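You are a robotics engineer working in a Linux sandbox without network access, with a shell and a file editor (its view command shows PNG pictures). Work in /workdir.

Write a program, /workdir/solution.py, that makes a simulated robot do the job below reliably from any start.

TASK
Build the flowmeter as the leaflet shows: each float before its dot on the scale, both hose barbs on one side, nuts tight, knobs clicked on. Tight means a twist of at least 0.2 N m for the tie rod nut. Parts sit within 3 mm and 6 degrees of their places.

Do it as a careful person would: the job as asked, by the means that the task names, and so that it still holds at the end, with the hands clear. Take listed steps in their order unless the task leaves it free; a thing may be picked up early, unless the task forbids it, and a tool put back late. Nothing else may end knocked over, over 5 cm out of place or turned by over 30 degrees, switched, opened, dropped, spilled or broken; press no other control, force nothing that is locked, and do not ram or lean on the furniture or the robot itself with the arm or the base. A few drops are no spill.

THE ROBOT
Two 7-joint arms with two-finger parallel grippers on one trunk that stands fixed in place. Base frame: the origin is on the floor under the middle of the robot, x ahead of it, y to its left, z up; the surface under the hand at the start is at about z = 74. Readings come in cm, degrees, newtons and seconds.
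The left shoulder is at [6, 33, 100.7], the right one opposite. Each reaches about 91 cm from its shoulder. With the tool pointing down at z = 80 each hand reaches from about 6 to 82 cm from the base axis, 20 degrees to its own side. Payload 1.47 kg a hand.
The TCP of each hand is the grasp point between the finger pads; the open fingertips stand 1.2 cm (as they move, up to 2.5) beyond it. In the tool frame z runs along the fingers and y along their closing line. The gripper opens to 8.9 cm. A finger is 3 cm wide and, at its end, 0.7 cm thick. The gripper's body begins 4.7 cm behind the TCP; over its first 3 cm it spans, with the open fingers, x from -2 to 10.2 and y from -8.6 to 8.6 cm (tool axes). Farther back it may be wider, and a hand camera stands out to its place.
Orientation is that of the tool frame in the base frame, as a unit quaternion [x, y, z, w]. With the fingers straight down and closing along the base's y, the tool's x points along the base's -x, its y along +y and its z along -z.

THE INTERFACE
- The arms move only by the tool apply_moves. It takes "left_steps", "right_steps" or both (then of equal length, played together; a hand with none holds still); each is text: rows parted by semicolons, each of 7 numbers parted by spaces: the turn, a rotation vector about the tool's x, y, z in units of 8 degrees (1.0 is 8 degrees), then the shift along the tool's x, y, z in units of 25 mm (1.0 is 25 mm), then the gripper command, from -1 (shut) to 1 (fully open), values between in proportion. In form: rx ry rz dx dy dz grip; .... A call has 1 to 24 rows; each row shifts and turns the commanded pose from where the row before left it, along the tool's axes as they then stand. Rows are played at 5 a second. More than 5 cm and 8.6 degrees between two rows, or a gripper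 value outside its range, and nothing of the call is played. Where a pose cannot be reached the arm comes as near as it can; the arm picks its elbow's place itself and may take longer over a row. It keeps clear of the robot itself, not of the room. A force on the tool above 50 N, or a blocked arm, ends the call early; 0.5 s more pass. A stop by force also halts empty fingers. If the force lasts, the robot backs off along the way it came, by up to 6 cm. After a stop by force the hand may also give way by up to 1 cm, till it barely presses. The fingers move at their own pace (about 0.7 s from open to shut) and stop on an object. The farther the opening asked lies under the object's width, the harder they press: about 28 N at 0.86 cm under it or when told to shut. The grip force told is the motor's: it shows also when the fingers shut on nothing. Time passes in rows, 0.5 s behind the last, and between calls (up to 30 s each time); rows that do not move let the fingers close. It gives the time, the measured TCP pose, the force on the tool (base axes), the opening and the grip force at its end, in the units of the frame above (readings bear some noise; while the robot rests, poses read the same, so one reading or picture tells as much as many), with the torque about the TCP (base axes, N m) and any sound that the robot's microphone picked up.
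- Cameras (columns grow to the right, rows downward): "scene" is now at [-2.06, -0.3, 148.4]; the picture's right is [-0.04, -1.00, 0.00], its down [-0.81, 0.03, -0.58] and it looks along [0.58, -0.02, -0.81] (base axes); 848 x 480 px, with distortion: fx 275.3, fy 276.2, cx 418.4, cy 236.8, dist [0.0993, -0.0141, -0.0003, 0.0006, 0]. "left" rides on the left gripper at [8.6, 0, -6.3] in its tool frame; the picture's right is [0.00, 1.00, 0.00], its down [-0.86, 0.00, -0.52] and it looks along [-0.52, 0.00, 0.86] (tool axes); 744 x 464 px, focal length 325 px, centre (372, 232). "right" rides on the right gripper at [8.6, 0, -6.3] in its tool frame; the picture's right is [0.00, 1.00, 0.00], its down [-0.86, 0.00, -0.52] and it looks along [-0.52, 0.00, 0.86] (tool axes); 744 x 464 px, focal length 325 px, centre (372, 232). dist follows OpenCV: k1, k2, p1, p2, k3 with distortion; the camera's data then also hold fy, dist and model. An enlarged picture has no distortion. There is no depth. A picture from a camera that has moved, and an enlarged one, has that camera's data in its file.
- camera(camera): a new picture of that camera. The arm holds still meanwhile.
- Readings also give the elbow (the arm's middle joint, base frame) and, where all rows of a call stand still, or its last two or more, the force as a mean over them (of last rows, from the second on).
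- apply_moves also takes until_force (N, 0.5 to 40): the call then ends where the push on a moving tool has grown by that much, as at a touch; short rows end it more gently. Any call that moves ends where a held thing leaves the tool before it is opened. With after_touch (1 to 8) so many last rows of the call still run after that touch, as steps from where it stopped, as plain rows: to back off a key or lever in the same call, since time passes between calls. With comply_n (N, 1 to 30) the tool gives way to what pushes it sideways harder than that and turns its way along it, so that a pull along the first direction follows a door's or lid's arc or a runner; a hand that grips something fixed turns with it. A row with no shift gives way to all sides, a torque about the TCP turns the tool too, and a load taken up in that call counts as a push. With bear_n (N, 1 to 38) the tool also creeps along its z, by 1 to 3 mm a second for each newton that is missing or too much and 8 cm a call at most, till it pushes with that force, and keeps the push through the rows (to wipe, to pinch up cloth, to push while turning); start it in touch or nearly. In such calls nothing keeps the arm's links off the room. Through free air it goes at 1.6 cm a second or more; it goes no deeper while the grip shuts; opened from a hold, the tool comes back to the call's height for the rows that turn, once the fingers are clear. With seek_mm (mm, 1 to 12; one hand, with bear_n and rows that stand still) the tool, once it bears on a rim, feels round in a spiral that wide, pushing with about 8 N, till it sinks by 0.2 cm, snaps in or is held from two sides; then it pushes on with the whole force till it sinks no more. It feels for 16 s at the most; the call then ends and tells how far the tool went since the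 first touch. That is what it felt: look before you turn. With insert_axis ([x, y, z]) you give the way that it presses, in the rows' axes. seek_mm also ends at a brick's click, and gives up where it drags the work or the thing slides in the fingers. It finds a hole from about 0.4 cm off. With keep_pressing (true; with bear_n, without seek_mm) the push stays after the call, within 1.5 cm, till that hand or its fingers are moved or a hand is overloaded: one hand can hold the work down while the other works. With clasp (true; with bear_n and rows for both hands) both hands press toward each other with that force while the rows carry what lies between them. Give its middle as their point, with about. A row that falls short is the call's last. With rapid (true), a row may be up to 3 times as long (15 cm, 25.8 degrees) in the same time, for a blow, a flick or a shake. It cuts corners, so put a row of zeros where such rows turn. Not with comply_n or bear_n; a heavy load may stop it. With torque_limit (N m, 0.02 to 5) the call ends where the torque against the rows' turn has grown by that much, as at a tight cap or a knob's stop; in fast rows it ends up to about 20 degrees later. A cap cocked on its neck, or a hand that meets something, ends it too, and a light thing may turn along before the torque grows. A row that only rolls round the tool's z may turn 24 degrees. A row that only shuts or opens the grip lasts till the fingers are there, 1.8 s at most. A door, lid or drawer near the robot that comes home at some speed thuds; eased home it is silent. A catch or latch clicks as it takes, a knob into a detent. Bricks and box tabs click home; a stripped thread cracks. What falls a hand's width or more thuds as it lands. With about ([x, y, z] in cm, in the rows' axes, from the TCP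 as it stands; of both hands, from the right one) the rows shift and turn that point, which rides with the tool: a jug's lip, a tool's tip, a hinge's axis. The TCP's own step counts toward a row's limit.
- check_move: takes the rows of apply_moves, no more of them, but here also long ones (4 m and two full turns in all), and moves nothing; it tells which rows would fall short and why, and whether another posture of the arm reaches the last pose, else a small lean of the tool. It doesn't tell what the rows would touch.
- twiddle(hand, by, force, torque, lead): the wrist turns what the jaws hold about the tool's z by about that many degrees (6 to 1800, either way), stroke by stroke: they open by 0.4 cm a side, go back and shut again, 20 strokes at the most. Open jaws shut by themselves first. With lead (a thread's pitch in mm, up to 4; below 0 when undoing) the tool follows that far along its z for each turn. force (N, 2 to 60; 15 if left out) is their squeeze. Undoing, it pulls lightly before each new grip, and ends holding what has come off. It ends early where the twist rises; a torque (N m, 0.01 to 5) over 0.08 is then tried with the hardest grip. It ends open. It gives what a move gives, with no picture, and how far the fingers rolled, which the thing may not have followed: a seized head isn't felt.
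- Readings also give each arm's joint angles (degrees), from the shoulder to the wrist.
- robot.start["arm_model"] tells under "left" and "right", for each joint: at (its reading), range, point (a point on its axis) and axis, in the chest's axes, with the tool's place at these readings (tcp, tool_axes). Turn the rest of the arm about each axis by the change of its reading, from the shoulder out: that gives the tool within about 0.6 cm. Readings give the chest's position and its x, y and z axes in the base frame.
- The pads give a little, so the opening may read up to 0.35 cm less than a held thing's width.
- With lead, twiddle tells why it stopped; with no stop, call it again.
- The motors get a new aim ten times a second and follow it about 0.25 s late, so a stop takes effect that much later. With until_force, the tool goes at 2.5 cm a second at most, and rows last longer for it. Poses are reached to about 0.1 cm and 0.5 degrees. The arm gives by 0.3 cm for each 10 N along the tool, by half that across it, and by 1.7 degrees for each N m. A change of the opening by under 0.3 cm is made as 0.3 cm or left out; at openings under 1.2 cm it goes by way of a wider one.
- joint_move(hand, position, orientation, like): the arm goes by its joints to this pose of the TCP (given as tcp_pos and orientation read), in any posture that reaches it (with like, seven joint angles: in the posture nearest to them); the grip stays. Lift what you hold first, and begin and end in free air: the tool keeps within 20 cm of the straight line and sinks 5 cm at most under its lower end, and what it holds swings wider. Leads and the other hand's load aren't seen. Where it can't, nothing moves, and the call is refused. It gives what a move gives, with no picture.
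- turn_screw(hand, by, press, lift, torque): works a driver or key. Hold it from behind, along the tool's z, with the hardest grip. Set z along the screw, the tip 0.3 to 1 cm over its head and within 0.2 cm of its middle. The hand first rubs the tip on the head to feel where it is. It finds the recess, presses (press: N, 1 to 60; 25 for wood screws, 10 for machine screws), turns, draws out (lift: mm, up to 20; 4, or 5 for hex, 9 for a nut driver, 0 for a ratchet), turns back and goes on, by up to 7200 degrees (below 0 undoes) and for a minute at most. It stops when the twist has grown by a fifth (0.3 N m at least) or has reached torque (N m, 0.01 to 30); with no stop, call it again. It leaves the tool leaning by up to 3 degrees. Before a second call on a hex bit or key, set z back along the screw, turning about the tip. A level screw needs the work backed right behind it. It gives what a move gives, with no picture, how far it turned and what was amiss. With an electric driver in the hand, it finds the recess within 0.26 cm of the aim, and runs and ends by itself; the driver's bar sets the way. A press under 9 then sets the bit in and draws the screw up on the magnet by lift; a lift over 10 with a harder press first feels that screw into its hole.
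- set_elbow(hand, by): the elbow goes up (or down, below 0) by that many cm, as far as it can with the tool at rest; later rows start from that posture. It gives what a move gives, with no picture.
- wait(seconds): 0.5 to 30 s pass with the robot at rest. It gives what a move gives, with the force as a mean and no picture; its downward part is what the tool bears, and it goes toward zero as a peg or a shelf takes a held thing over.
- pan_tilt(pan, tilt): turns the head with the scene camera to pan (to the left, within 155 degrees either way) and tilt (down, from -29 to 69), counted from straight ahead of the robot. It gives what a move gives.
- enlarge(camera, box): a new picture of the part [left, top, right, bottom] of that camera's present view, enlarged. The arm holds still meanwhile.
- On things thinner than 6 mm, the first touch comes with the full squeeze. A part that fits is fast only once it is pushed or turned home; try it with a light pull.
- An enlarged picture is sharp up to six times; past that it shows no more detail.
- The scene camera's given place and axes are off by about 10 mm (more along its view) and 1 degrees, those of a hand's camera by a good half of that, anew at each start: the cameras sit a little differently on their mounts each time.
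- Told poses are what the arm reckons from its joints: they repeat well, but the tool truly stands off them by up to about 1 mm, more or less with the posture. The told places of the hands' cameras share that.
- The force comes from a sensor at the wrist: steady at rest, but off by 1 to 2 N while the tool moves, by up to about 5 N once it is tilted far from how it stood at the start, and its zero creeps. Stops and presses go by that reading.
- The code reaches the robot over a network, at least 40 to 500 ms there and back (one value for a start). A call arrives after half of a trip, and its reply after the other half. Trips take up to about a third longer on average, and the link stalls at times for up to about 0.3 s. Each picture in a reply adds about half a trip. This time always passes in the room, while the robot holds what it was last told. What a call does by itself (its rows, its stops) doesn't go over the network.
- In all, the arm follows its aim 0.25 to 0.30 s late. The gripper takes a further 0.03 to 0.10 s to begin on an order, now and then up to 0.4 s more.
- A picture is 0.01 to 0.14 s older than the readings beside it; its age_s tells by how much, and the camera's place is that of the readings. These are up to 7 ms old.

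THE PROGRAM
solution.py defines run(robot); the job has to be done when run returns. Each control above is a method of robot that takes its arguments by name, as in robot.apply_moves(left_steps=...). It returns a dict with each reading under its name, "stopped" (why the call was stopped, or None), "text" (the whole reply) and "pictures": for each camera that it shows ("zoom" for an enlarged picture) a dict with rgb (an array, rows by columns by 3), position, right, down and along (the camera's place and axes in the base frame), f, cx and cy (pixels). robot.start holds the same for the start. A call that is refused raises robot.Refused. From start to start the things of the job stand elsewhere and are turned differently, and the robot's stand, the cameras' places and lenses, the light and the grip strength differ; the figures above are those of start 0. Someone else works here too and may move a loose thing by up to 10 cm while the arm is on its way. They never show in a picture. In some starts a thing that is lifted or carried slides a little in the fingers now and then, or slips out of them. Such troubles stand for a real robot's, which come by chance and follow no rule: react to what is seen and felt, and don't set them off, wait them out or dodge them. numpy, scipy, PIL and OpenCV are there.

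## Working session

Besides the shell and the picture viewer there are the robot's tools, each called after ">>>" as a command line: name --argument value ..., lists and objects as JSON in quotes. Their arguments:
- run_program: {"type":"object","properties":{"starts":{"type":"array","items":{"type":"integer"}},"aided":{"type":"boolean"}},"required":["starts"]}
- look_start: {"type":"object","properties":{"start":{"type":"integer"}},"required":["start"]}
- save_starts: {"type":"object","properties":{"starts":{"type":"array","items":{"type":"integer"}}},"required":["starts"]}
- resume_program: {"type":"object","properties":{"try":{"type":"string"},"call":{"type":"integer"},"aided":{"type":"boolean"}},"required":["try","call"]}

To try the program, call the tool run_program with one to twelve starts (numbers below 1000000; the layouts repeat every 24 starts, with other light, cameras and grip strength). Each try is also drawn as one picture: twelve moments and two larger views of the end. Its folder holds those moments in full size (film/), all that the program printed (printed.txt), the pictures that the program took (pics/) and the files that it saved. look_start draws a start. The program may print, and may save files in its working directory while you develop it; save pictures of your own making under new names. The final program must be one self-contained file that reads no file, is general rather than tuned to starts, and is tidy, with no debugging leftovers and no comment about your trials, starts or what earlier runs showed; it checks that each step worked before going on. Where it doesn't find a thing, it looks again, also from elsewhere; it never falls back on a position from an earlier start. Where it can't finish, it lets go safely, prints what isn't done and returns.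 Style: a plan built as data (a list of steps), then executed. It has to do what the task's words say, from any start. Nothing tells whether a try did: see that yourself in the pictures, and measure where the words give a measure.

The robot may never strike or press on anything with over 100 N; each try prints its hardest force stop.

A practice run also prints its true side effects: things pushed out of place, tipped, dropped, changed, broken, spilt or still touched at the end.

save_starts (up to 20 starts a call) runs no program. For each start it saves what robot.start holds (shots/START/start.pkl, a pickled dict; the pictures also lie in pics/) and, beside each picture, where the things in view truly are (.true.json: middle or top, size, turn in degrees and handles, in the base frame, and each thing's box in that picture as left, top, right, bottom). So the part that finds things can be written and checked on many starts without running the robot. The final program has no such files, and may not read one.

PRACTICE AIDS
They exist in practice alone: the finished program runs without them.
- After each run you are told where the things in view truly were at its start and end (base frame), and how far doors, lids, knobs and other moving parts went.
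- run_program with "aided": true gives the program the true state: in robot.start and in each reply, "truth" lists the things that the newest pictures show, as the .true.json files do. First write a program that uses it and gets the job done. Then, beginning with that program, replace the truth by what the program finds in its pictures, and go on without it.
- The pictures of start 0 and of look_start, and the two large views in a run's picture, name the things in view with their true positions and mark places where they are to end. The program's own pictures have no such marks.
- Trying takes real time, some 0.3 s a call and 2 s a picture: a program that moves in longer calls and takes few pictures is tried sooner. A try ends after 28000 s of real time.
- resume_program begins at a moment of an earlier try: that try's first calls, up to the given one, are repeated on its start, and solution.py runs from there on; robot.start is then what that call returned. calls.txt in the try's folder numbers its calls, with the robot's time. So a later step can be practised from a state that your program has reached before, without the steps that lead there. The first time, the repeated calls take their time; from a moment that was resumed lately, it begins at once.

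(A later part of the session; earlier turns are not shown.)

```bash
cd /workdir && ls src && cat dev/ed.py && cat src/09_skills.py
```

```text
01_geometry.py
02_parts.py
03_fitting.py
04_finding.py
05_kinematics.py
06_planning.py
07_arm.py
08_cell.py
09_skills.py
10_plan.py
def sub(f,a,b,n=1):
    f='/workdir/src/'+[x for x in __import__('os').listdir('/workdir/src') if x.startswith(f)][0] if len(f)==2 else f
    s=open(f).read(); assert s.count(a)>=1,(f,a); assert n==0 or s.count(a)==1,('many',f,a); open(f,'w').write(s.replace(a,b))


# ---------------------------------------------------------------- taking, placing and fastening

SEARCH = ((0, 0), (0.12, 0), (-0.12, 0), (0, 0.12), (0, -0.12), (0.24, 0), (-0.24, 0))
NUT_PITCH_MM, NUT_TORQUE_NM = 1.25, 0.3
PLATE_TILT, PLATE_PLAY = 8.0, 1.3
KNOB_PRESS = 34.0


def hanging(plate, touches, level):
    """How a plate has slid and swung in the fingers, if it just meets a level at each of these poses of the hand."""
    pads, swings = frame((fingertip(plate.kind.width) - 0.7) * Z, plate.pose[:3, :3]), spaced(-30, 30, 0.25)
    poses = pads @ np.array([turn(Y, swing) for swing in swings]) @ inverse(pads) @ plate.pose
    heights = np.array([carry(touch @ poses, plate.kind.shape.corners)[..., 2].min(1) - level for touch in touches])
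    best = np.argmin(np.ptp(heights, axis=0) + 1e-3 * np.abs(swings))
    return poses[best] @ shift(z=-heights[:, best].mean())


class Handler(Cell):
    """Takes things up and puts them down. Whatever goes wrong raises Setback."""

    def fetch(self, things, *planners):
        """Takes one of the things after a close look, by the first planner that finds a transfer. Gives that."""
        def choose(things):
            for planner in planners:
                if transfers := list(filter(None, map(planner, things))):
                    return min(transfers, key=lambda transfer: transfer.cost)
            if kind.round or things[0].fallen:
                self.drag_out(things[0])
            raise Setback(f"there was no way to take the {kind.name} as it lay")

        kind, shunned = things[0].kind, len(self.planner.shunned)
        transfer = choose(things)
        for _ in range(4):
            arm, self.watch = transfer.arm, transfer.thing.middle
            self.planner.shunned.append(transfer.pick)
            self.travel(arm, shift(z=LOOK_HEIGHT) @ transfer.pick, kind.opening)
            thing = self.inspect(arm, transfer.thing)
            del self.planner.shunned[shunned:]
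            if thing.kind is not kind:
                raise Setback(f"what seemed a {kind.name} is a {thing.kind.name}")
            transfer = choose([thing])
            log("plan", transfer)  # DEV
            distance, angle = apart(arm.aim, shift(z=LOOK_HEIGHT) @ transfer.pick)
            if transfer.arm is arm and distance < 2.5 and angle < 17:
                self.grasp(transfer)
                return transfer
        raise Setback(f"no hold on the {kind.name} is settled on")

    def drag(self, thing, stroke):
        """Bears on a thing with the fingertips and drags it. It has then to be found anew."""
        arm = stroke.arm
        log("drag", thing.kind.name, arm.side, stroke.opening, stroke.start, stroke.motions[-1] @ stroke.start)  # DEV
        self.planner.shunned.append(stroke.start)
        self.travel(arm, shift(z=2.5) @ stroke.start, stroke.opening)
        thing.pose = stroke.motions[-1] @ thing.pose
        self.bench.forget(thing)
        self.watch = thing.middle
        if arm.feel(shift(z=-0.8) @ stroke.start, 3, 0.2):
            arm.play(arm.rows_along([motion @ arm.aim for motion in stroke.motions], 0.3),
                     bear_n=3 if thing.kind.round else 6)
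            arm.aim, arm.opening = arm.pose, arm.opening + 0.5
        arm.back_off()

    def drag_out(self, thing):
        """Rolls the block upright, or drags a part that cannot be taken toward open ground."""
        thing.lost = True
        on_its_side = thing.kind is BLOCK and stance_of(thing.pose)
        stroke = on_its_side and self.planner.rolling(thing) or self.planner.dragging(thing)
        if not stroke:
            raise Setback(f"there is no way to get at the {thing.kind.name}")
        self.drag(thing, stroke)

    def move_aside(self, thing, toward, ground):
        """Takes a thing off the ground that is to be kept free."""
        transfer = self.fetch([thing], partial(self.planner.clearing, toward=toward, keep_out=ground))
        self.set_down(transfer.arm, transfer.goal)

    def slide_out(self, plate, goal):
        """Slides a plate that lies flat to the table's edge, stroke by stroke, until its top stands over."""
        plate.pose = laid(plate, spot_of(plate))
        brink = self.planner.brink(plate, goal)
        edge = self.bench.edge_at(brink[:3, 3])
        arm = self.planner.nearest_arm(edge[:3, 3])
        view = self.look_at(arm, carry(edge, 6 * Z), lambda ways: ways @ edge[:3, 0] < 0)
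        self.bench.note_small(view)
        brink = frame(self.bench.note_rim(view.behind(placed(self.bench.things)), edge) * edge[:3, 0]) @ brink
        log("brink", brink, edge)  # DEV
        for _ in range(12):
            if max(np.divide(apart(spot_of(plate), brink), (0.7, 7))) < 1:
                return
            way = self.planner.slide_way(plate, brink)
            ground = carry(way[::3], SQUARE).reshape(-1, 3)
            swept = Relief(carry(way[::3], 0.75 * SQUARE + Z).reshape(-1, 3), 0.9)
            if things := [thing for thing in self.bench.things if not thing.on and thing.kind in (*SMALL, BLOCK)
                          and swept.at(carry(thing.pose, thing.kind.shape.cloud)).max() > TABLE]:
                self.move_aside(things[0], plate.middle, ground)
                continue
            stroke = self.planner.sliding(plate, way)
            if not stroke:
                self.drag_out(plate)
                break
            self.drag(plate, stroke)
            self.travel(stroke.arm, shift(z=8) @ stroke.arm.aim)
            view = stroke.arm.look().behind(placed(self.bench.near(plate.middle)))
            view.picture.heed_chill()
            found = fit([view], SLAB, plate.pose, (2.5, 2.5, 0, 0, 0, 15), pivot=spot_of(plate))
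            log("slid", found, inverse(spot_of(plate)) @ spot_of(replace(plate, pose=found.pose)), told(self, plate.kind))  # DEV
            if found.support < 0.5:
                break
            plate = self.bench.add_fallen(plate.kind, found.pose)
        raise Setback(f"the {plate.kind.name} has not come to the table's edge")

    def close_on(self, arm, pose, kind, vias=()):
        """Comes to a pose, straight down or through the vias, and shuts the fingers on a thing of that kind."""
        self.planner.shunned.append(pose)
        opening, vias = arm.opening, vias or [shift(z=arm.perch - pose[2, 3] - 1) @ pose]
        arm.follow(vias[:1], step=1.5)
        if any(arm.feel(via, 6, 0.4) for via in (*vias[1:], pose)):
            raise Setback(f"the fingers met something on their way to the {kind.name}")
        arm.settle(pose, fingertip(kind.width) * Z)
        arm.grip(0.0)
        log("grip", kind.name, arm.width, arm.read("gripper_force"), arm.read("force"))  # DEV
        if not arm.holds(kind):
            arm.grip(opening)
            raise Setback(f"the fingers did not close on the {kind.name}")

    def grasp(self, transfer):
        arm, kind, vias = transfer.arm, transfer.thing.kind, ()
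        if kind in PLATES and transfer.thing.fallen:
            arm.opening, vias = scoop(transfer.thing, transfer.pick)
        elif self.planner.space(transfer.thing).at_work(transfer.pick, kind.opening) < 0.4:
            arm.grip(kind.release)
        if kind is not TUBE or transfer.thing.fallen:
            self.bench.forget(transfer.thing)
        self.close_on(arm, transfer.pick, kind, vias)
        origin = (inverse(arm.pose) @ transfer.pick @ transfer.hold)[:3, 3] * (1, 0, 1)
        arm.load, arm.tries, arm.in_doubt = Thing(kind, frame(origin, transfer.hold[:3, :3])), 0, transfer.thing.fallen
        self.bench.forget(transfer.thing)
        stopped = arm.feel(shift(z=LOOK_HEIGHT if transfer.thing.on else 2.0) @ arm.aim, 15, 0.5)
        self.check_load(arm)
        if stopped:
            self.let_go(arm).on = transfer.thing.on
            raise Setback(f"the {kind.name} does not come away")

    def check_load(self, arm):
        if not arm.holds(arm.load.kind):
            raise Setback(f"the {arm.load.kind.name} has slipped out of the fingers")

    def measure_hold(self, arm, views):
        """Finds how the load sits in the fingers, where it may have slid down. A rubber cup is squashed there."""
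        kind, rigid = arm.load.kind, arm.pose @ arm.load.pose
        squash = np.diag([1, (arm.width + 0.03) / (2 * CUP.shape.high[1]), 1, 1]) if kind is CUP else np.eye(4)
        views = [view.behind(placed(thing for thing in self.bench.things if thing.kind is BASE or thing.seat))
                 for view in views]
        pivot = frame(carry(arm.pose, (fingertip(kind.width) - 0.7) * Z), rigid[:3, :3])

        def search(sunk, along, up, angle, tries):
            found = fit(views, kind.shape, shift(z=-sunk) @ rigid @ squash, (along, 0, up, 0, angle, 0),
                        (0, 0.05, 0, 0.7, 0, 0.3 * (not kind.round)), pivot, tries)
            log("hold", kind.name, found, inverse(rigid @ squash) @ found.pose)  # DEV
            return found

        best = prefer(search(0, 0.3, 0.3, 4, 3), search(0.5, 0.6, 1.0, 8, 6), 0.03)
        if best.support < 0.65:
            best = prefer(best, search(0, 1.0, 1.2, 20, 6), 0.03)
        if best.support < 0.35:
            raise Setback(f"the {kind.name} does not show in the fingers")
        arm.load.pose = inverse(arm.pose) @ best.pose @ inverse(squash)

    def find_mouth(self, base, seat, view):
        """Where the mouth of the cup or tube at a seat is."""
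        taker = next(thing for thing in self.bench.riders(base)
                     if thing.kind is seat.into and thing.seat and thing.seat.place[0] == seat.place[0])
        found = fit([view.behind(self.neighbours(taker))], taker.kind.shape, taker.pose, (0.3, 0.3, 0, 0, 0, 0))
        log("mouth", taker.kind.name, found, inverse(taker.pose) @ found.pose)  # DEV
        if found.support < 0.35:
            raise Setback(f"the {taker.kind.name} does not show in its place")
        return carry(found.pose, taker.kind.shape.high[2] * Z)

    def take_aim(self, arm, goal, target):
        """Holds the load just above its target and measures both. Gives the target as corrected."""
        kind, across = arm.load.kind, target[:3, 1]
        aside = 4.0 * (kind is BLOCK and goal.seat is not None)
        sideways = aside * across * np.sign(across @ (arm.chain.shoulder - target[:3, 3]))
        self.travel(arm, frame(sideways + goal.hover * Z) @ target @ inverse(arm.load.pose))
        self.check_load(arm)
        near_end = 0 if kind.round else (kind.shape.high[0] - 1) * np.sign(arm.load.pose[0, 0])
        views = [arm.look(), arm.look(carry(arm.pose @ arm.load.pose, near_end * X) - sideways / 2, 7 + aside)]
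        if kind not in PLATES:
            self.measure_hold(arm, views)
        if goal.seat:
            base, views = self.bench.one(BASE), [view.behind(arm.held()) for view in views]
            on_base = inverse(base.pose) @ target
            self.refit(base, views)
            target = base.pose @ on_base
            if goal.seat.into in (CUP, TUBE):
                target[:2, 3] = self.find_mouth(base, goal.seat, views[1])[:2]
        return target

    def lead_in(self, arm, goal, target):
        """Starts a plate in its slot, corner first, however it has slid or swung in the fingers. Tells if it did.

        The corner feels for the deck beside the slot, dips into the slot and feels for its end. That tells how the
        plate hangs, so that it can be turned level. In doubt, the other corner feels for the deck as well.
        """
        plate, mouth, half = arm.load, target @ shift(z=goal.entry), arm.load.kind.shape.high[0]
        end = np.sign(carry(inverse(plate.pose), fingertip(0) * Z)[0])
        slot_end = mouth @ shift(end * half)

        def corner():
            return (inverse(slot_end) @ arm.pose @ plate.pose @ shift(end * half))[:3, 3]

        def hold_corner(side, inward, aside, height):
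            held = plate.pose @ shift(side * half)
            tilted = mouth @ shift(side * (half - inward), aside, height) @ turn(Y, side * PLATE_TILT)
            arm.settle(tilted @ inverse(held), held[:3, 3])

        def touch(side, height):
            hold_corner(side, PLATE_PLAY, 0.55 * np.sign(goal.seat.place[1]), height)
            if not arm.feel(shift(z=-height - 2) @ arm.aim, 3, 0.13):
                raise Setback(f"the {plate.kind.name} does not touch the base where it should")
            log("  square", corner(), arm.read("force"))  # DEV
            return arm.pose

        touches = [touch(end, 1.8 + arm.in_doubt)]
        in_doubt, arm.in_doubt = arm.in_doubt or abs(corner()[2]) > 0.4, True
        arm.rise(0.5)
        if in_doubt:
            touches.append(touch(-end, 3.5))
            arm.rise(2.0)
        log("  hangs", inverse(plate.pose) @ hanging(plate, touches, mouth[2, 3]))  # DEV
        plate.pose, play = hanging(plate, touches, mouth[2, 3]), PLATE_PLAY * (1 + in_doubt)
        hold_corner(end, play, 0, 0.4)
        if arm.feel(shift(z=-0.9) @ arm.aim, 3, 0.12):
            log("  lead-in stopped", corner())  # DEV
            return False
        if not arm.feel(frame(2.2 * play * end * slot_end[:3, 0]) @ arm.aim, 2.5, 0.12):
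            log("  lead-in found no end", corner())  # DEV
            return False
        log("  lead-in", corner(), end, arm.read("force"), arm.read("moment"))  # DEV
        beyond, _, depth = corner()
        swung = 0 if in_doubt else np.degrees((beyond - 0.1 * end) / plate.kind.shape.high[2])
        pivot = slot_end @ shift(z=depth)
        if arm.feel(pivot @ turn(Y, -end * PLATE_TILT - swung) @ inverse(pivot) @ arm.aim, 4, 0.15):
            log("  levelling stopped", corner())  # DEV
            return False
        plate.pose = inverse(arm.pose) @ shift(z=pivot[2, 3] - (arm.pose @ plate.pose)[2, 3]) @ arm.pose @ plate.pose
        return True

    def insert(self, arm, goal, target):
        """Feels the load down to the target, giving way where it wedges. Tells whether it got there."""
        tool = target @ inverse(arm.load.pose)
        if np.linalg.norm((tool - arm.aim)[:2, 3]) > 0.6:
            arm.follow([shift(z=goal.hover) @ tool], step=1.5)
        at_rest = arm.read("force")
        if arm.load.kind not in PLATES or not goal.seat:
            arm.settle(shift(z=goal.entry + 0.45) @ tool, arm.load.pose[:3, 3])
        elif not self.lead_in(arm, goal, target):
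            return False
        tip = arm.load.pose[:3, 3]
        height = carry(arm.pose, tip)[2] - target[2, 3]
        for _ in range(4):
            arm.feel(shift(z=-height - 0.3 * goal.firm) @ arm.aim, goal.push, 0.12)
            self.check_load(arm)
            height, push = carry(arm.pose, tip)[2] - target[2, 3], (arm.read("force") - at_rest) * (1, 1, 0)
            log("  felt", carry(arm.pose, tip) - target[:3, 3], arm.read("force") - at_rest)  # DEV
            if height < goal.slack or height > goal.entry - 0.3 or np.linalg.norm(push) < 1:
                break
            arm.play([frame(0.07 * unit(push)) @ arm.aim])
        return height < goal.slack

    def deliver(self, arm, goal):
        """Lowers the load into its place at a goal, and keeps hold of it. Gives the pose that it was aimed at."""
        place = self.planner.placing(arm, goal)
        if place is None:
            raise Setback(f"there is no way to bring the {arm.load.kind.name} to its place")
        self.planner.shunned.append(place)
        target, self.watch = place @ arm.load.pose, place[:3, 3]
        for along, across in SEARCH:
            target = self.take_aim(arm, goal, target)
            if self.insert(arm, goal, frame(along * np.cross(place[:3, 1], Z) + across * place[:3, 1]) @ target):
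                return target
            arm.back_off()
        raise Setback(f"the {arm.load.kind.name} does not go in")

    def let_go(self, arm):
        """Opens the fingers and lifts them clear. Gives the thing as it is thought to stand."""
        thing = Thing(arm.load.kind, arm.pose @ arm.load.pose)
        arm.load = None
        self.bench.things.append(thing)
        arm.grip(thing.kind.release)
        arm.rise(3.0)
        return thing

    def set_down(self, arm, halt):
        self.deliver(arm, halt)
        thing = self.let_go(arm)
        thing.pose = shift(z=TABLE - carry(thing.pose, thing.kind.shape.cloud)[:, 2].min()) @ thing.pose

    def put_away(self, arm):
        """Sets the load down on a free spot, the way up that it is held."""
        held = Thing(arm.load.kind, arm.pose @ arm.load.pose)
        upright = frame(rotation=arm.load.pose[:3, :3])
        for halt in self.planner.halts(held, stance_of(FINGERS_DOWN @ upright), [arm]):
            if self.planner.placing(arm, halt) is not None:
                return self.set_down(arm, halt)
        raise Setback(f"there is no room to put down the {held.kind.name}")

    def free_hands(self):
        """Gets the hands clear after a setback. Gives the kind of the thing that has slipped out, if one has."""
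        slipped = None
        for arm in self.arms:
            if arm.load and not arm.holds(arm.load.kind):
                self.bench.last[arm.load.kind] = arm.pose @ arm.load.pose
                slipped, arm.load, self.watch = arm.load.kind, None, arm.pose[:3, 3]
            arm.back_off()
        for arm in self.carriers():
            if arm.tries != 1 and arm.load.kind not in PLATES:
                self.put_away(arm)
        return slipped

    def find_missing(self, slipped):
        """Looks for what has slipped out, and for whatever else has not yet been searched for in vain."""
        for kind in STOCK:
            if kind is slipped or not (self.accounted_for(kind) or kind in self.missed or self.carriers()):
                self.missed.add(kind)
                with suppress(Setback):
                    if self.search(kind):
                        self.missed.remove(kind)

    def give_up(self):
        """Frees the hands and parks them, as far as that can be done."""
        for arm in self.arms:
            with suppress(Setback):
                arm.back_off()
                if arm.load and arm.holds(arm.load.kind):
                    self.put_away(arm)
            with suppress(Setback):
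                if arm.load:
                    arm.feel(shift(z=TABLE - arm.aim[2, 3]) @ arm.aim, 3, 0.4)
                    self.let_go(arm)
                self.park(arm)


class Builder(Handler):
    """The skills that the plan's steps name. Each one checks its work and raises Setback if it has failed."""

    def look_round(self):
        """Calibrates the hands' cameras and finds the things of the job."""
        views = [arm.calibrate() for arm in self.arms if arm.mount is MOUNT]
        self.survey(lambda _: all(map(self.accounted_for, STOCK)) and self.bench.dots, views=views)
        self.need(BASE)

    def draw_near(self):
        """Draws the base within easy reach by its tie rods, first moving aside whatever is in the way."""
        for _ in range(14):
            base, = self.need(BASE)
            course = self.planner.course(base)
            if course is None:
                break
            if course.in_the_way:
                self.move_aside(course.in_the_way[0], base.middle, course.ground)
            else:
                self.tow(base, course)

    def tow(self, base, course):
        arm, rod, on_base, self.watch = course.arm, course.rod * X, inverse(base.pose) @ course.grip, base.middle
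        log("tow", course.rod, course.bearing, course.length, arm.side, lean_of(course.grip))  # DEV
        self.travel(arm, shift(z=ROD_LOOK_HEIGHT) @ course.grip, ROD.opening)
        self.refit(base, [arm.look()])
        self.close_on(arm, base.pose @ on_base, ROD)
        start = arm.pose
        way = carry(base.pose @ tow(course.rod, course.bearing, course.length), rod) - carry(base.pose, rod)
        try:
            stopped = arm.feel(frame(way) @ arm.aim, 25, 0.45)
        finally:
            self.bench.move(base, base.pose @ tow(course.rod, course.bearing, apart(start, arm.pose)[0]))
            arm.grip(ROD.release)
        arm.back_off()
        self.refit(base, [arm.look()], (0.8, 0.8, 0, 0, 0, 20), base.pose @ frame(rod))
        if stopped:
            raise Setback("the base met something on its way")

    def place(self, seat):
        """Puts a part into its seat, fetching it unless a hand still holds it. Gives the arm and the part's aim."""
        for _ in range(5):
            base, = self.need(BASE)
            goal = seat_goal(seat, base.pose)
            for arm in self.carriers():
                arm.tries += 1
                return arm, self.deliver(arm, goal)
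            things = self.need(seat.kind)
            if lies_flat(things[0]) and not self.planner.transfer(things[0], goal):
                self.slide_out(things[0], goal)
                continue
            transfer = self.fetch([thing for thing in things if thing.on is base] or things,
                                  partial(self.planner.transfer, goal=goal), partial(self.planner.detour, goal=goal))
            if transfer.goal is not goal:
                self.set_down(transfer.arm, transfer.goal)
        raise Setback(f"the {seat.kind.name} does not come to stand as it should")

    def book(self, thing, seat):
        """Notes a part as built in."""
        base = self.bench.one(BASE)
        spin = heading_of(base.pose[:3, :3].T @ thing.pose[:3, 0]) if thing.kind.round else 0
        thing.pose, thing.on, thing.seat, thing.fallen = base.pose @ flat(*seat.place, spin), base, seat, False

    def sight_part(self, arm, thing):
        """Looks for a part at its seat. Tells whether it is in it, and gives its pose if it shows elsewhere nearby."""
        kind, seated = thing.kind, thing.pose
        middle = carry(seated, (kind.shape.middle if kind in FLOATS else kind.shape.high)[2] * Z)
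        view = arm.look(middle, 7) if kind.round else arm.look()
        if kind in FLOATS:
            share = (view.lookup(view.picture.classify(1.5), carry(seated, kind.shape.cloud)) == kind.colour).mean()
            log("float", share)  # DEV
            return share > 0.2, None
        view, yaw = view.behind(self.neighbours(thing)), 0.5 * (not kind.round)
        best = fit([view], kind.shape, seated, (0.15, 0.15, 0.15, 0, 0, 0), (0, 0, 0, 1.5, 1.5, yaw), seated)
        log("verify", kind.name, best, inverse(seated) @ best.pose)  # DEV
        if best.support < 0.7:
            best = prefer(best, fit([view], kind.shape, seated @ shift(z=0.7), (0.6, 0.6, 0.8, 6, 6, 0),
                                    (0, 0, 0, 0, 0, yaw), seated, 5), 0.15)
            log("wide", kind.name, best, inverse(seated) @ best.pose)  # DEV
        if best.support < 0.55:
            return False, None
        distance, angle = apart(seated, best.pose)
        return distance < 0.35 and angle < 5, best.pose

    def check_seat(self, thing):
        """As sight_part, but from other sides too if need be."""
        (base,), seat, found = self.need(BASE), thing.seat, None
        arm = min(self.arms, key=lambda arm: np.linalg.norm(arm.pose[:3, 3] - thing.middle))
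        top = carry(base.pose, (*seat.place[:2], max(seat.mouth, seat.place[2] + thing.kind.shape.high[2])))
        facing = (lambda ways: np.abs(ways @ base.pose[:3, 1]) > 0.33) if thing.kind in PLATES else None
        for look in range(3):
            if look or facing or np.linalg.norm(arm.pose[:3, 3] - top) > 9:
                self.refit(base, [self.look_at(arm, top, facing)])
            sits, pose = self.sight_part(arm, thing)
            if sits:
                return True, pose
            found = found if pose is None else pose
        return False, found

    def confirm(self, seat):
        """Checks that a part sits in its seat. If not, it counts as loose again."""
        thing = self.bench.occupant(seat)
        sits, pose = self.check_seat(thing)
        if sits:
            return
        if pose is not None:
            thing.pose, thing.seat = pose, None
            raise Setback(f"the {thing.kind.name} does not sit right")
        self.bench.forget(thing)
        found = self.search(thing.kind, limit=4)
        if found is None:
            print(f"The {thing.kind.name} was felt to go in, but it does not show clearly.")
            self.bench.things.append(thing)
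        elif np.linalg.norm(found.middle - thing.middle) < 0.35 and angle_between(found.pose[:3, 2], Z) < 5:
            self.book(found, seat)
        else:
            raise Setback(f"the {thing.kind.name} has fallen off")

    def claim(self, seat):
        """Books a part that has got into its seat by itself, if it is seen there. Tells whether it is."""
        thing = Thing(seat.kind, np.eye(4))
        self.book(thing, seat)
        if not self.check_seat(thing)[0]:
            return False
        self.bench.forget(*(other for other in self.bench.strays(seat.kind) if other.fallen))
        self.bench.things.append(thing)
        return True

    def recover(self, step):
        """Clears up after a setback. A part that has gone astray near its seat may have fallen into it."""
        slipped, seat = self.free_hands(), step.seat
        if step.skill is Builder.install and not self.carriers() and not self.bench.occupant(seat):
            poses = [thing.pose for thing in self.bench.strays(seat.kind) if thing.fallen]
            if not self.accounted_for(seat.kind) and seat.kind in self.bench.last:
                poses.append(self.bench.last[seat.kind])
            place = carry(self.need(BASE)[0].pose, seat.place)
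            with suppress(Setback):
                if any(np.linalg.norm((pose[:3, 3] - place)[:2]) < 7 for pose in poses) and self.claim(seat):
                    return
        self.find_missing(slipped)

    def install(self, seat):
        arm, _ = self.place(seat)
        self.book(self.let_go(arm), seat)

    def drop_float(self, seat):
        """Installs the float that has the colour of the scale's dot behind that tube."""
        if not self.survey(lambda _: self.bench.dots, self.need(SCALE)[0].middle):
            raise Setback("the dots on the scale cannot be read")
        seat = replace(seat, kind=self.bench.dots[seat.place[0]])
        if self.accounted_for(seat.kind) or not self.claim(seat):
            self.install(seat)

    def screw_on(self, seat):
        """Starts a nut on its rod, centres the hand on the rod, and turns until the twist has risen."""
        arm, target = self.place(seat)
        nut, arm.load, stopped = arm.load, None, None
        log("nut hold", nut.pose)  # DEV
        for angle in (240, 1440, 1440, 1440, 1440, 1440):
            stopped = self.link.call("twiddle", hand=arm.side, by=angle, force=20, torque=NUT_TORQUE_NM,
                                     lead=NUT_PITCH_MM)["stopped"]
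            arm.aim, arm.opening = arm.pose, arm.width
            log("twiddle", extra(self.link.readings), (arm.pose @ nut.pose - target)[:3, 3], arm.pose[:2, 3] - target[:2, 3])  # DEV
            if stopped or (arm.pose @ nut.pose)[2, 3] < target[2, 3] - seat.drop - 0.5:
                break
            arm.follow([flat(*target[:2, 3], arm.aim[2, 3], heading_of(arm.aim[:3, 0])) @ turn(X, 180)])
        arm.load = nut
        thing = self.let_go(arm)
        if "twist" not in (stopped or ""):
            self.bench.forget(thing)
            raise Setback("the nut has not become tight")
        self.book(thing, seat)

    def click_on(self, seat):
        """Sets a knob on its stem and presses it with the shut fingers until it is heard to snap on."""
        self.link.sounds = ""
        arm, target = self.place(seat)
        thing = self.let_go(arm)
        thing.on = self.bench.one(BASE)
        on_top = frame(carry(target, KNOB.shape.high[2] * Z), arm.aim[:3, :3]) @ shift(z=-fingertip(0))
        arm.grip(0.0)
        arm.follow([shift(z=0.8) @ on_top], step=1.0)
        at_rest = arm.read("force")
        arm.feel(shift(z=-1.2) @ on_top, 6, 0.12)
        for _ in range(14):
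            push = arm.read("force") - at_rest
            log("press", self.link.sounds, arm.pose[:3, 3] - on_top[:3, 3], push)  # DEV
            if self.link.clicked() or push[2] > KNOB_PRESS or arm.play([shift(*0.03 * push[:2], -0.3) @ arm.aim]):
                break
        arm.follow([shift(z=2.0) @ on_top], step=1.0)
        arm.grip(KNOB.release)
        if not self.link.clicked():
            raise Setback("the knob has not clicked on")
        self.book(thing, seat)

    def stand_back(self):
        for arm in self.arms:
            self.park(arm)
```

```bash
cd /workdir && cat src/08_cell.py
```

```text
# ---------------------------------------------------------------- moving about, and looking for things

HIGH = TABLE + 32
NEARBY = spaced(-2, 2, 0.2)


class Cell:
    """The two arms at the bench. One of them works while the other is parked."""

    def __init__(self, robot):
        self.link = Link(robot)
        self.arms = [Arm(self.link, side) for side in ("left", "right")]
        self.bench = Bench()
        self.planner = Planner(self.bench, self.arms)
        self.ahead = robot.start["head pan, tilt"][0]
        self.watch = None  # where the latest work was done
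        self.missed = set()  # the kinds of which one has been searched for in vain

    def carriers(self):
        return [arm for arm in self.arms if arm.load]

    def travel(self, arm, goal, opening=None):
        """Takes a hand to a pose by a free way, once the other one is parked. An empty one gets that opening."""
        for other in self.arms:
            if other is not arm:
                self.park(other)
        arm.parked, arm.perch = False, None
        self.move_over(arm, goal, arm.opening if arm.load or opening is None else opening)
        arm.perch = goal[2, 3]

    def move_over(self, arm, goal, opening):
        space = self.planner.space()
        distance, angle = apart(arm.aim, goal)
        widest = arm.load.kind.width if arm.load else max(opening, arm.opening)
        if distance < 2.5 and angle < 9 and space.under_way(goal, widest, arm.load) > 0.3:
            arm.opening = opening
            arm.follow([goal], step=1.5)
            return
        arm.raise_elbow()
        while not (legs := arm.load and low_route(space, arm, goal) or plan_route(space, arm, goal, widest)):
            if not arm.edge_up():
                raise Setback("there is no free way for the hand")
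        log("route", len(legs[1]), [round(leg[-1][2, 3] - TABLE, 1) for leg in legs]) if arm.load else None  # DEV
        arm.opening = opening
        arm.follow(*legs, step=2.0 if arm.load else 4.5)

    def park(self, arm):
        if not arm.parked:
            bearing = self.ahead + 80 * np.sign(arm.chain.shoulder[1])
            spot = flat(*arm.chain.shoulder[:2], HIGH, bearing) @ shift(42) @ turn(X, 180)
            self.move_over(arm, spot, arm.opening)
            arm.parked = True

    def viewpoints(self, arm):
        """Poses over the table from which the hand's camera looks down."""
        poses = np.array([flat(*arm.chain.shoulder[:2], height, bearing) @ shift(reach) @ turn(Y, -lean) @ turn(X, 180)
                          for bearing, reach, lean, height in grid(range(-120, 121, 15), (28, 40, 52, 64), (10, 40),
                                                                   [HIGH])])
        poses = poses[self.bench.inland(poses[:, :3, 3] + 22 * unit(poses[:, :3, 0] * (1, 1, 0))) > 0]
        return poses[arm.chain.solve(poses)[1] < 1.5] if len(poses) else poses

    def survey(self, done, near=None, views=(), limit=7):
        """Looks at the table from one place after another, most of all near a point, until done(views) holds."""
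        views, cells = list(views), GROUND.reshape(*GROUND_SHAPE, 3)[::4, ::4].reshape(-1, 3)
        for count in range(limit + 1):
            if views:
                self.bench.update(views)
            if (result := done(views)) or count == limit:
                return result
            reach = np.min([np.linalg.norm((cells - arm.chain.shoulder)[:, :2], axis=1) for arm in self.arms], axis=0)
            worth = (reach < 88) * np.clip(1 + self.bench.inland(cells) / 12, 0, 1)
            if near is not None:
                worth *= 0.01 + np.exp(-0.5 * (np.linalg.norm((cells - near)[:, :2], axis=1) / 12) ** 2)
            for view in views:
                seen = view.lookup(view.colours, cells) * (view.scale(cells) > 5)
                worth *= np.select([seen == TAN, seen > 0], [0.05, 0.5], 1)
            options = []
            for arm in self.carriers() or self.arms:
                clear = ~arm.camera_at(np.eye(4)).silhouette([(fingers(1.5), np.eye(4))], 10)
                for pose in self.viewpoints(arm):
                    camera = arm.camera_at(pose)
                    gain = worth @ (camera.lookup(clear, cells) * np.clip(camera.scale(cells) - 5, 0, 3))
                    fresh = all(np.linalg.norm(camera.eye - view.eye) > 9 for view in views)
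                    options.append((gain * fresh * (1 - 0.2 * arm.parked), arm, pose))
            _, arm, pose = max(options, key=lambda option: option[0], default=(0, None, None))
            if arm is None:
                raise Setback("the table is not in sight")
            self.travel(arm, pose, 1.5)
            views.append(arm.look().behind(arm.held()))

    def look_at(self, arm, point, suits=None):
        """A wide view from near a point, and from another side than the earlier ones."""
        self.planner.shunned.append(self.planner.lookout(arm, point, suits))
        self.travel(arm, self.planner.shunned[-1], 2.5)
        return arm.look()

    def study(self, kind, view, point):
        """Measures from two more sides a fallen round part that a view shows toward a point. Gives it, or None."""
        arm, (colour, height), close = self.planner.nearest_arm(point), kind.beacon, []
        for reach in (height, 0):
            back, earlier = view.eye - point, view
            points = point + grid(NEARBY, NEARBY, spaced(-2.5, 2.5 + reach, 0.2)) @ [X, Y, back / back[2]]
            focus = np.maximum(points.mean(0), (-np.inf, -np.inf, TABLE + height))
            view = self.look_at(arm, focus, lambda ways: angle_between(ways, back) > 30)
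            point = crossing([earlier, view], colour, self.bench.decoys(kind), points)
            if point is None:
                return None
            close.append(arm.look(point, 7 if kind.colour else 24))
        others = placed(thing for thing in self.bench.near(point) if thing.on or not thing.kind.colour)
        found = fit_fallen([view.behind(others) for view in close], kind, point)
        log("study", kind.name, found, carry(found.pose, kind.shape.middle), round(angle_between(found.pose[:3, 2], Z)), told(self, kind))  # DEV
        return self.bench.add_fallen(kind, found.pose) if found.support > 0.6 else None

    def trace(self, kind):
        """Looks from side after side for a plate or the block around its last pose, until two fits agree."""
        last, views, before = self.bench.last[kind], [], None
        spot = np.append(carry(last, kind.shape.middle)[:2], TABLE + 18)
        arm = self.planner.nearest_arm(spot)
        for count in range(7):
            views.append(self.look_at(arm, spot, lambda ways: np.all(
                [angle_between(ways, back) > 30 for back in [-Z] + [view.eye - spot for view in views[-2:]]], axis=0)))
            if kind in PLATES:
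                views[-1].picture.heed_chill()
            nearby = self.bench.near(spot - 15 * Z)
            landmarks = placed(thing for thing in nearby if thing.kind in LARGE and not thing.lost)
            found = count > 1 and fit_tumbled(trued(views, arm.mount, landmarks)[-5:], kind, last, self.bench)
            log("trace", kind.name, found, found and carry(found.pose, kind.shape.middle), found and (round(angle_between(found.pose[:3, 2], Z)), round(heading_of(found.pose[:3, 0]))), told(self, kind)) if count > 1 else None  # DEV
            if found and found.support > 0.54:
                if before and max(np.divide(apart(before.pose, found.pose), (0.6, 5))) < 1:
                    return self.bench.add_fallen(kind, found.pose)
                spot[:2], before = carry(found.pose, kind.shape.middle)[:2], found
        return None

    def search(self, kind, limit=7):
        """Looks for one more thing of a kind, first where the latest work was done. Gives it, or None."""
        if kind in (*PLATES, BLOCK) and not self.carriers():
            self.bench.forget(*(thing for thing in self.bench.things if thing.kind is kind and thing.fallen))
            with suppress(Setback):
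                if kind in self.bench.last and not self.bench.one(kind) and (thing := self.trace(kind)):
                    return thing
        known, tried, near = self.bench.loose(kind), [], self.watch
        among_things = kind.round and near is not None and not self.carriers()

        def found(views):
            loose = self.bench.loose(kind)
            if len(loose) > len(known):
                return next(thing for thing in loose if thing not in known)
            points = self.bench.suspects(views[-1], kind) if among_things and views else []
            points = [point for point in points if all(np.linalg.norm(point - other) > 2.5 for other in tried)]
            for point in sorted(points, key=lambda point: np.linalg.norm((point - near)[:2]))[:2]:
                tried.append(point)
                with suppress(Setback):
                    if thing := self.study(kind, views[-1], point):
                        return thing
            return None

        views = []
        if among_things:
            with suppress(Setback):
                views.append(self.look_at(self.planner.nearest_arm(near), np.append(near[:2], TABLE + 14)))
        return self.survey(found, near, views, limit)

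    def accounted_for(self, kind):
        """Whether all things of a kind are known: loose, in a hand or built in."""
        return self.bench.count(kind) + sum(arm.load.kind is kind for arm in self.carriers()) >= STOCK[kind]

    def need(self, kind):
        """The loose things of a kind, searched for if none is known."""
        if not self.bench.loose(kind) and not self.search(kind):
            self.bench.forget(*(thing for thing in self.bench.things if thing.lost and thing.kind in (*SMALL, BLOCK)))
            raise Setback(f"no {kind.name} is to be found")
        return self.bench.loose(kind)

    def refit(self, thing, views, doubt=FLAT_DOUBT, pivot=None):
        """Measures a large thing anew in close views. If they do not show it there, it counts as lost."""
        others = [other for other in self.bench.near(thing.middle) if thing not in (other, other.on)]
        views, shape = [view.behind(placed(others)) for view in views], self.bench.whole(thing)
        level = flat(*thing.pose[:2, 3], TABLE, heading_of(thing.pose[:3, 0]))
        found = prefer(*(fit(views, shape, guess, doubt, (0, 0, 0.15, 0.25, 0.25, 0), pivot, tries=2)
                         for guess in (level, thing.pose)), 0)
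        log("refit", thing.kind.name, found, inverse(thing.pose) @ found.pose)  # DEV
        if found.support < 0.45 or found.tested < 100:
            thing.lost = True
            raise Setback(f"the {thing.kind.name} is not where it was")
        self.bench.move(thing, found.pose)

    def neighbours(self, thing):
        """What a thing stands on and what else stands there, as (shape, pose) pairs."""
        return placed(other for other in self.bench.things if other is not thing and thing.on in (other, other.on))

    def inspect(self, arm, thing):
        """Measures a thing from above before it is taken. Gives it as it is now known."""
        kind = thing.kind
        if kind.colour and not thing.on and not thing.fallen:
            return self.identify(arm, thing)
        if kind in PLATES and thing.fallen:
            return thing
        wide = arm.look()
        if thing.on or not (kind.round or thing.fallen):
            self.refit(thing.on or thing, [wide])
        if kind.round or thing.fallen:
            others, top = self.neighbours(thing), carry(thing.pose, kind.zone[1] * Z)
            found = fit([wide.behind(others), arm.look(top, 6).behind(others)], kind.shape, thing.pose,
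                        (0.5, 0.5, 0, 0, 0, 0), (0, 0, 0.05, 1.5, 1.5, 2 * thing.fallen), frame(thing.middle))
            log("inspect", kind.name, found, inverse(thing.pose) @ found.pose)  # DEV
            if found.support < 0.55:
                self.bench.forget(thing)
                raise Setback(f"the {kind.name} is not where it was")
            thing.pose = found.pose
        return thing

    def identify(self, arm, thing):
        """Tells which small part on the bare table is under the hand, and how it rests."""
        view, middle = arm.look(thing.middle, 11), thing.middle
        seen = [(other, hull) for other, hull in self.bench.note_small(view)
                if other.kind.colour == thing.kind.colour and np.linalg.norm(other.middle - middle) < 4]
        if seen:
            other, hull = min(seen, key=lambda pair: np.linalg.norm(pair[0].middle - middle))
            kind, found = examine(view, other, hull)
            log("examine", kind and kind.name, found, found and found.pose, told(self, thing.kind))  # DEV
            if found and found.support > 0.65:
                other.kind, other.pose = kind, found.pose
                return other
        self.bench.forget(*self.bench.small_at(middle))
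        if fallen := self.study(thing.kind, view, middle):
            return fallen
        self.bench.things.append(replace(thing, lost=True))
        raise Setback(f"the {thing.kind.name} is not where it was")
```

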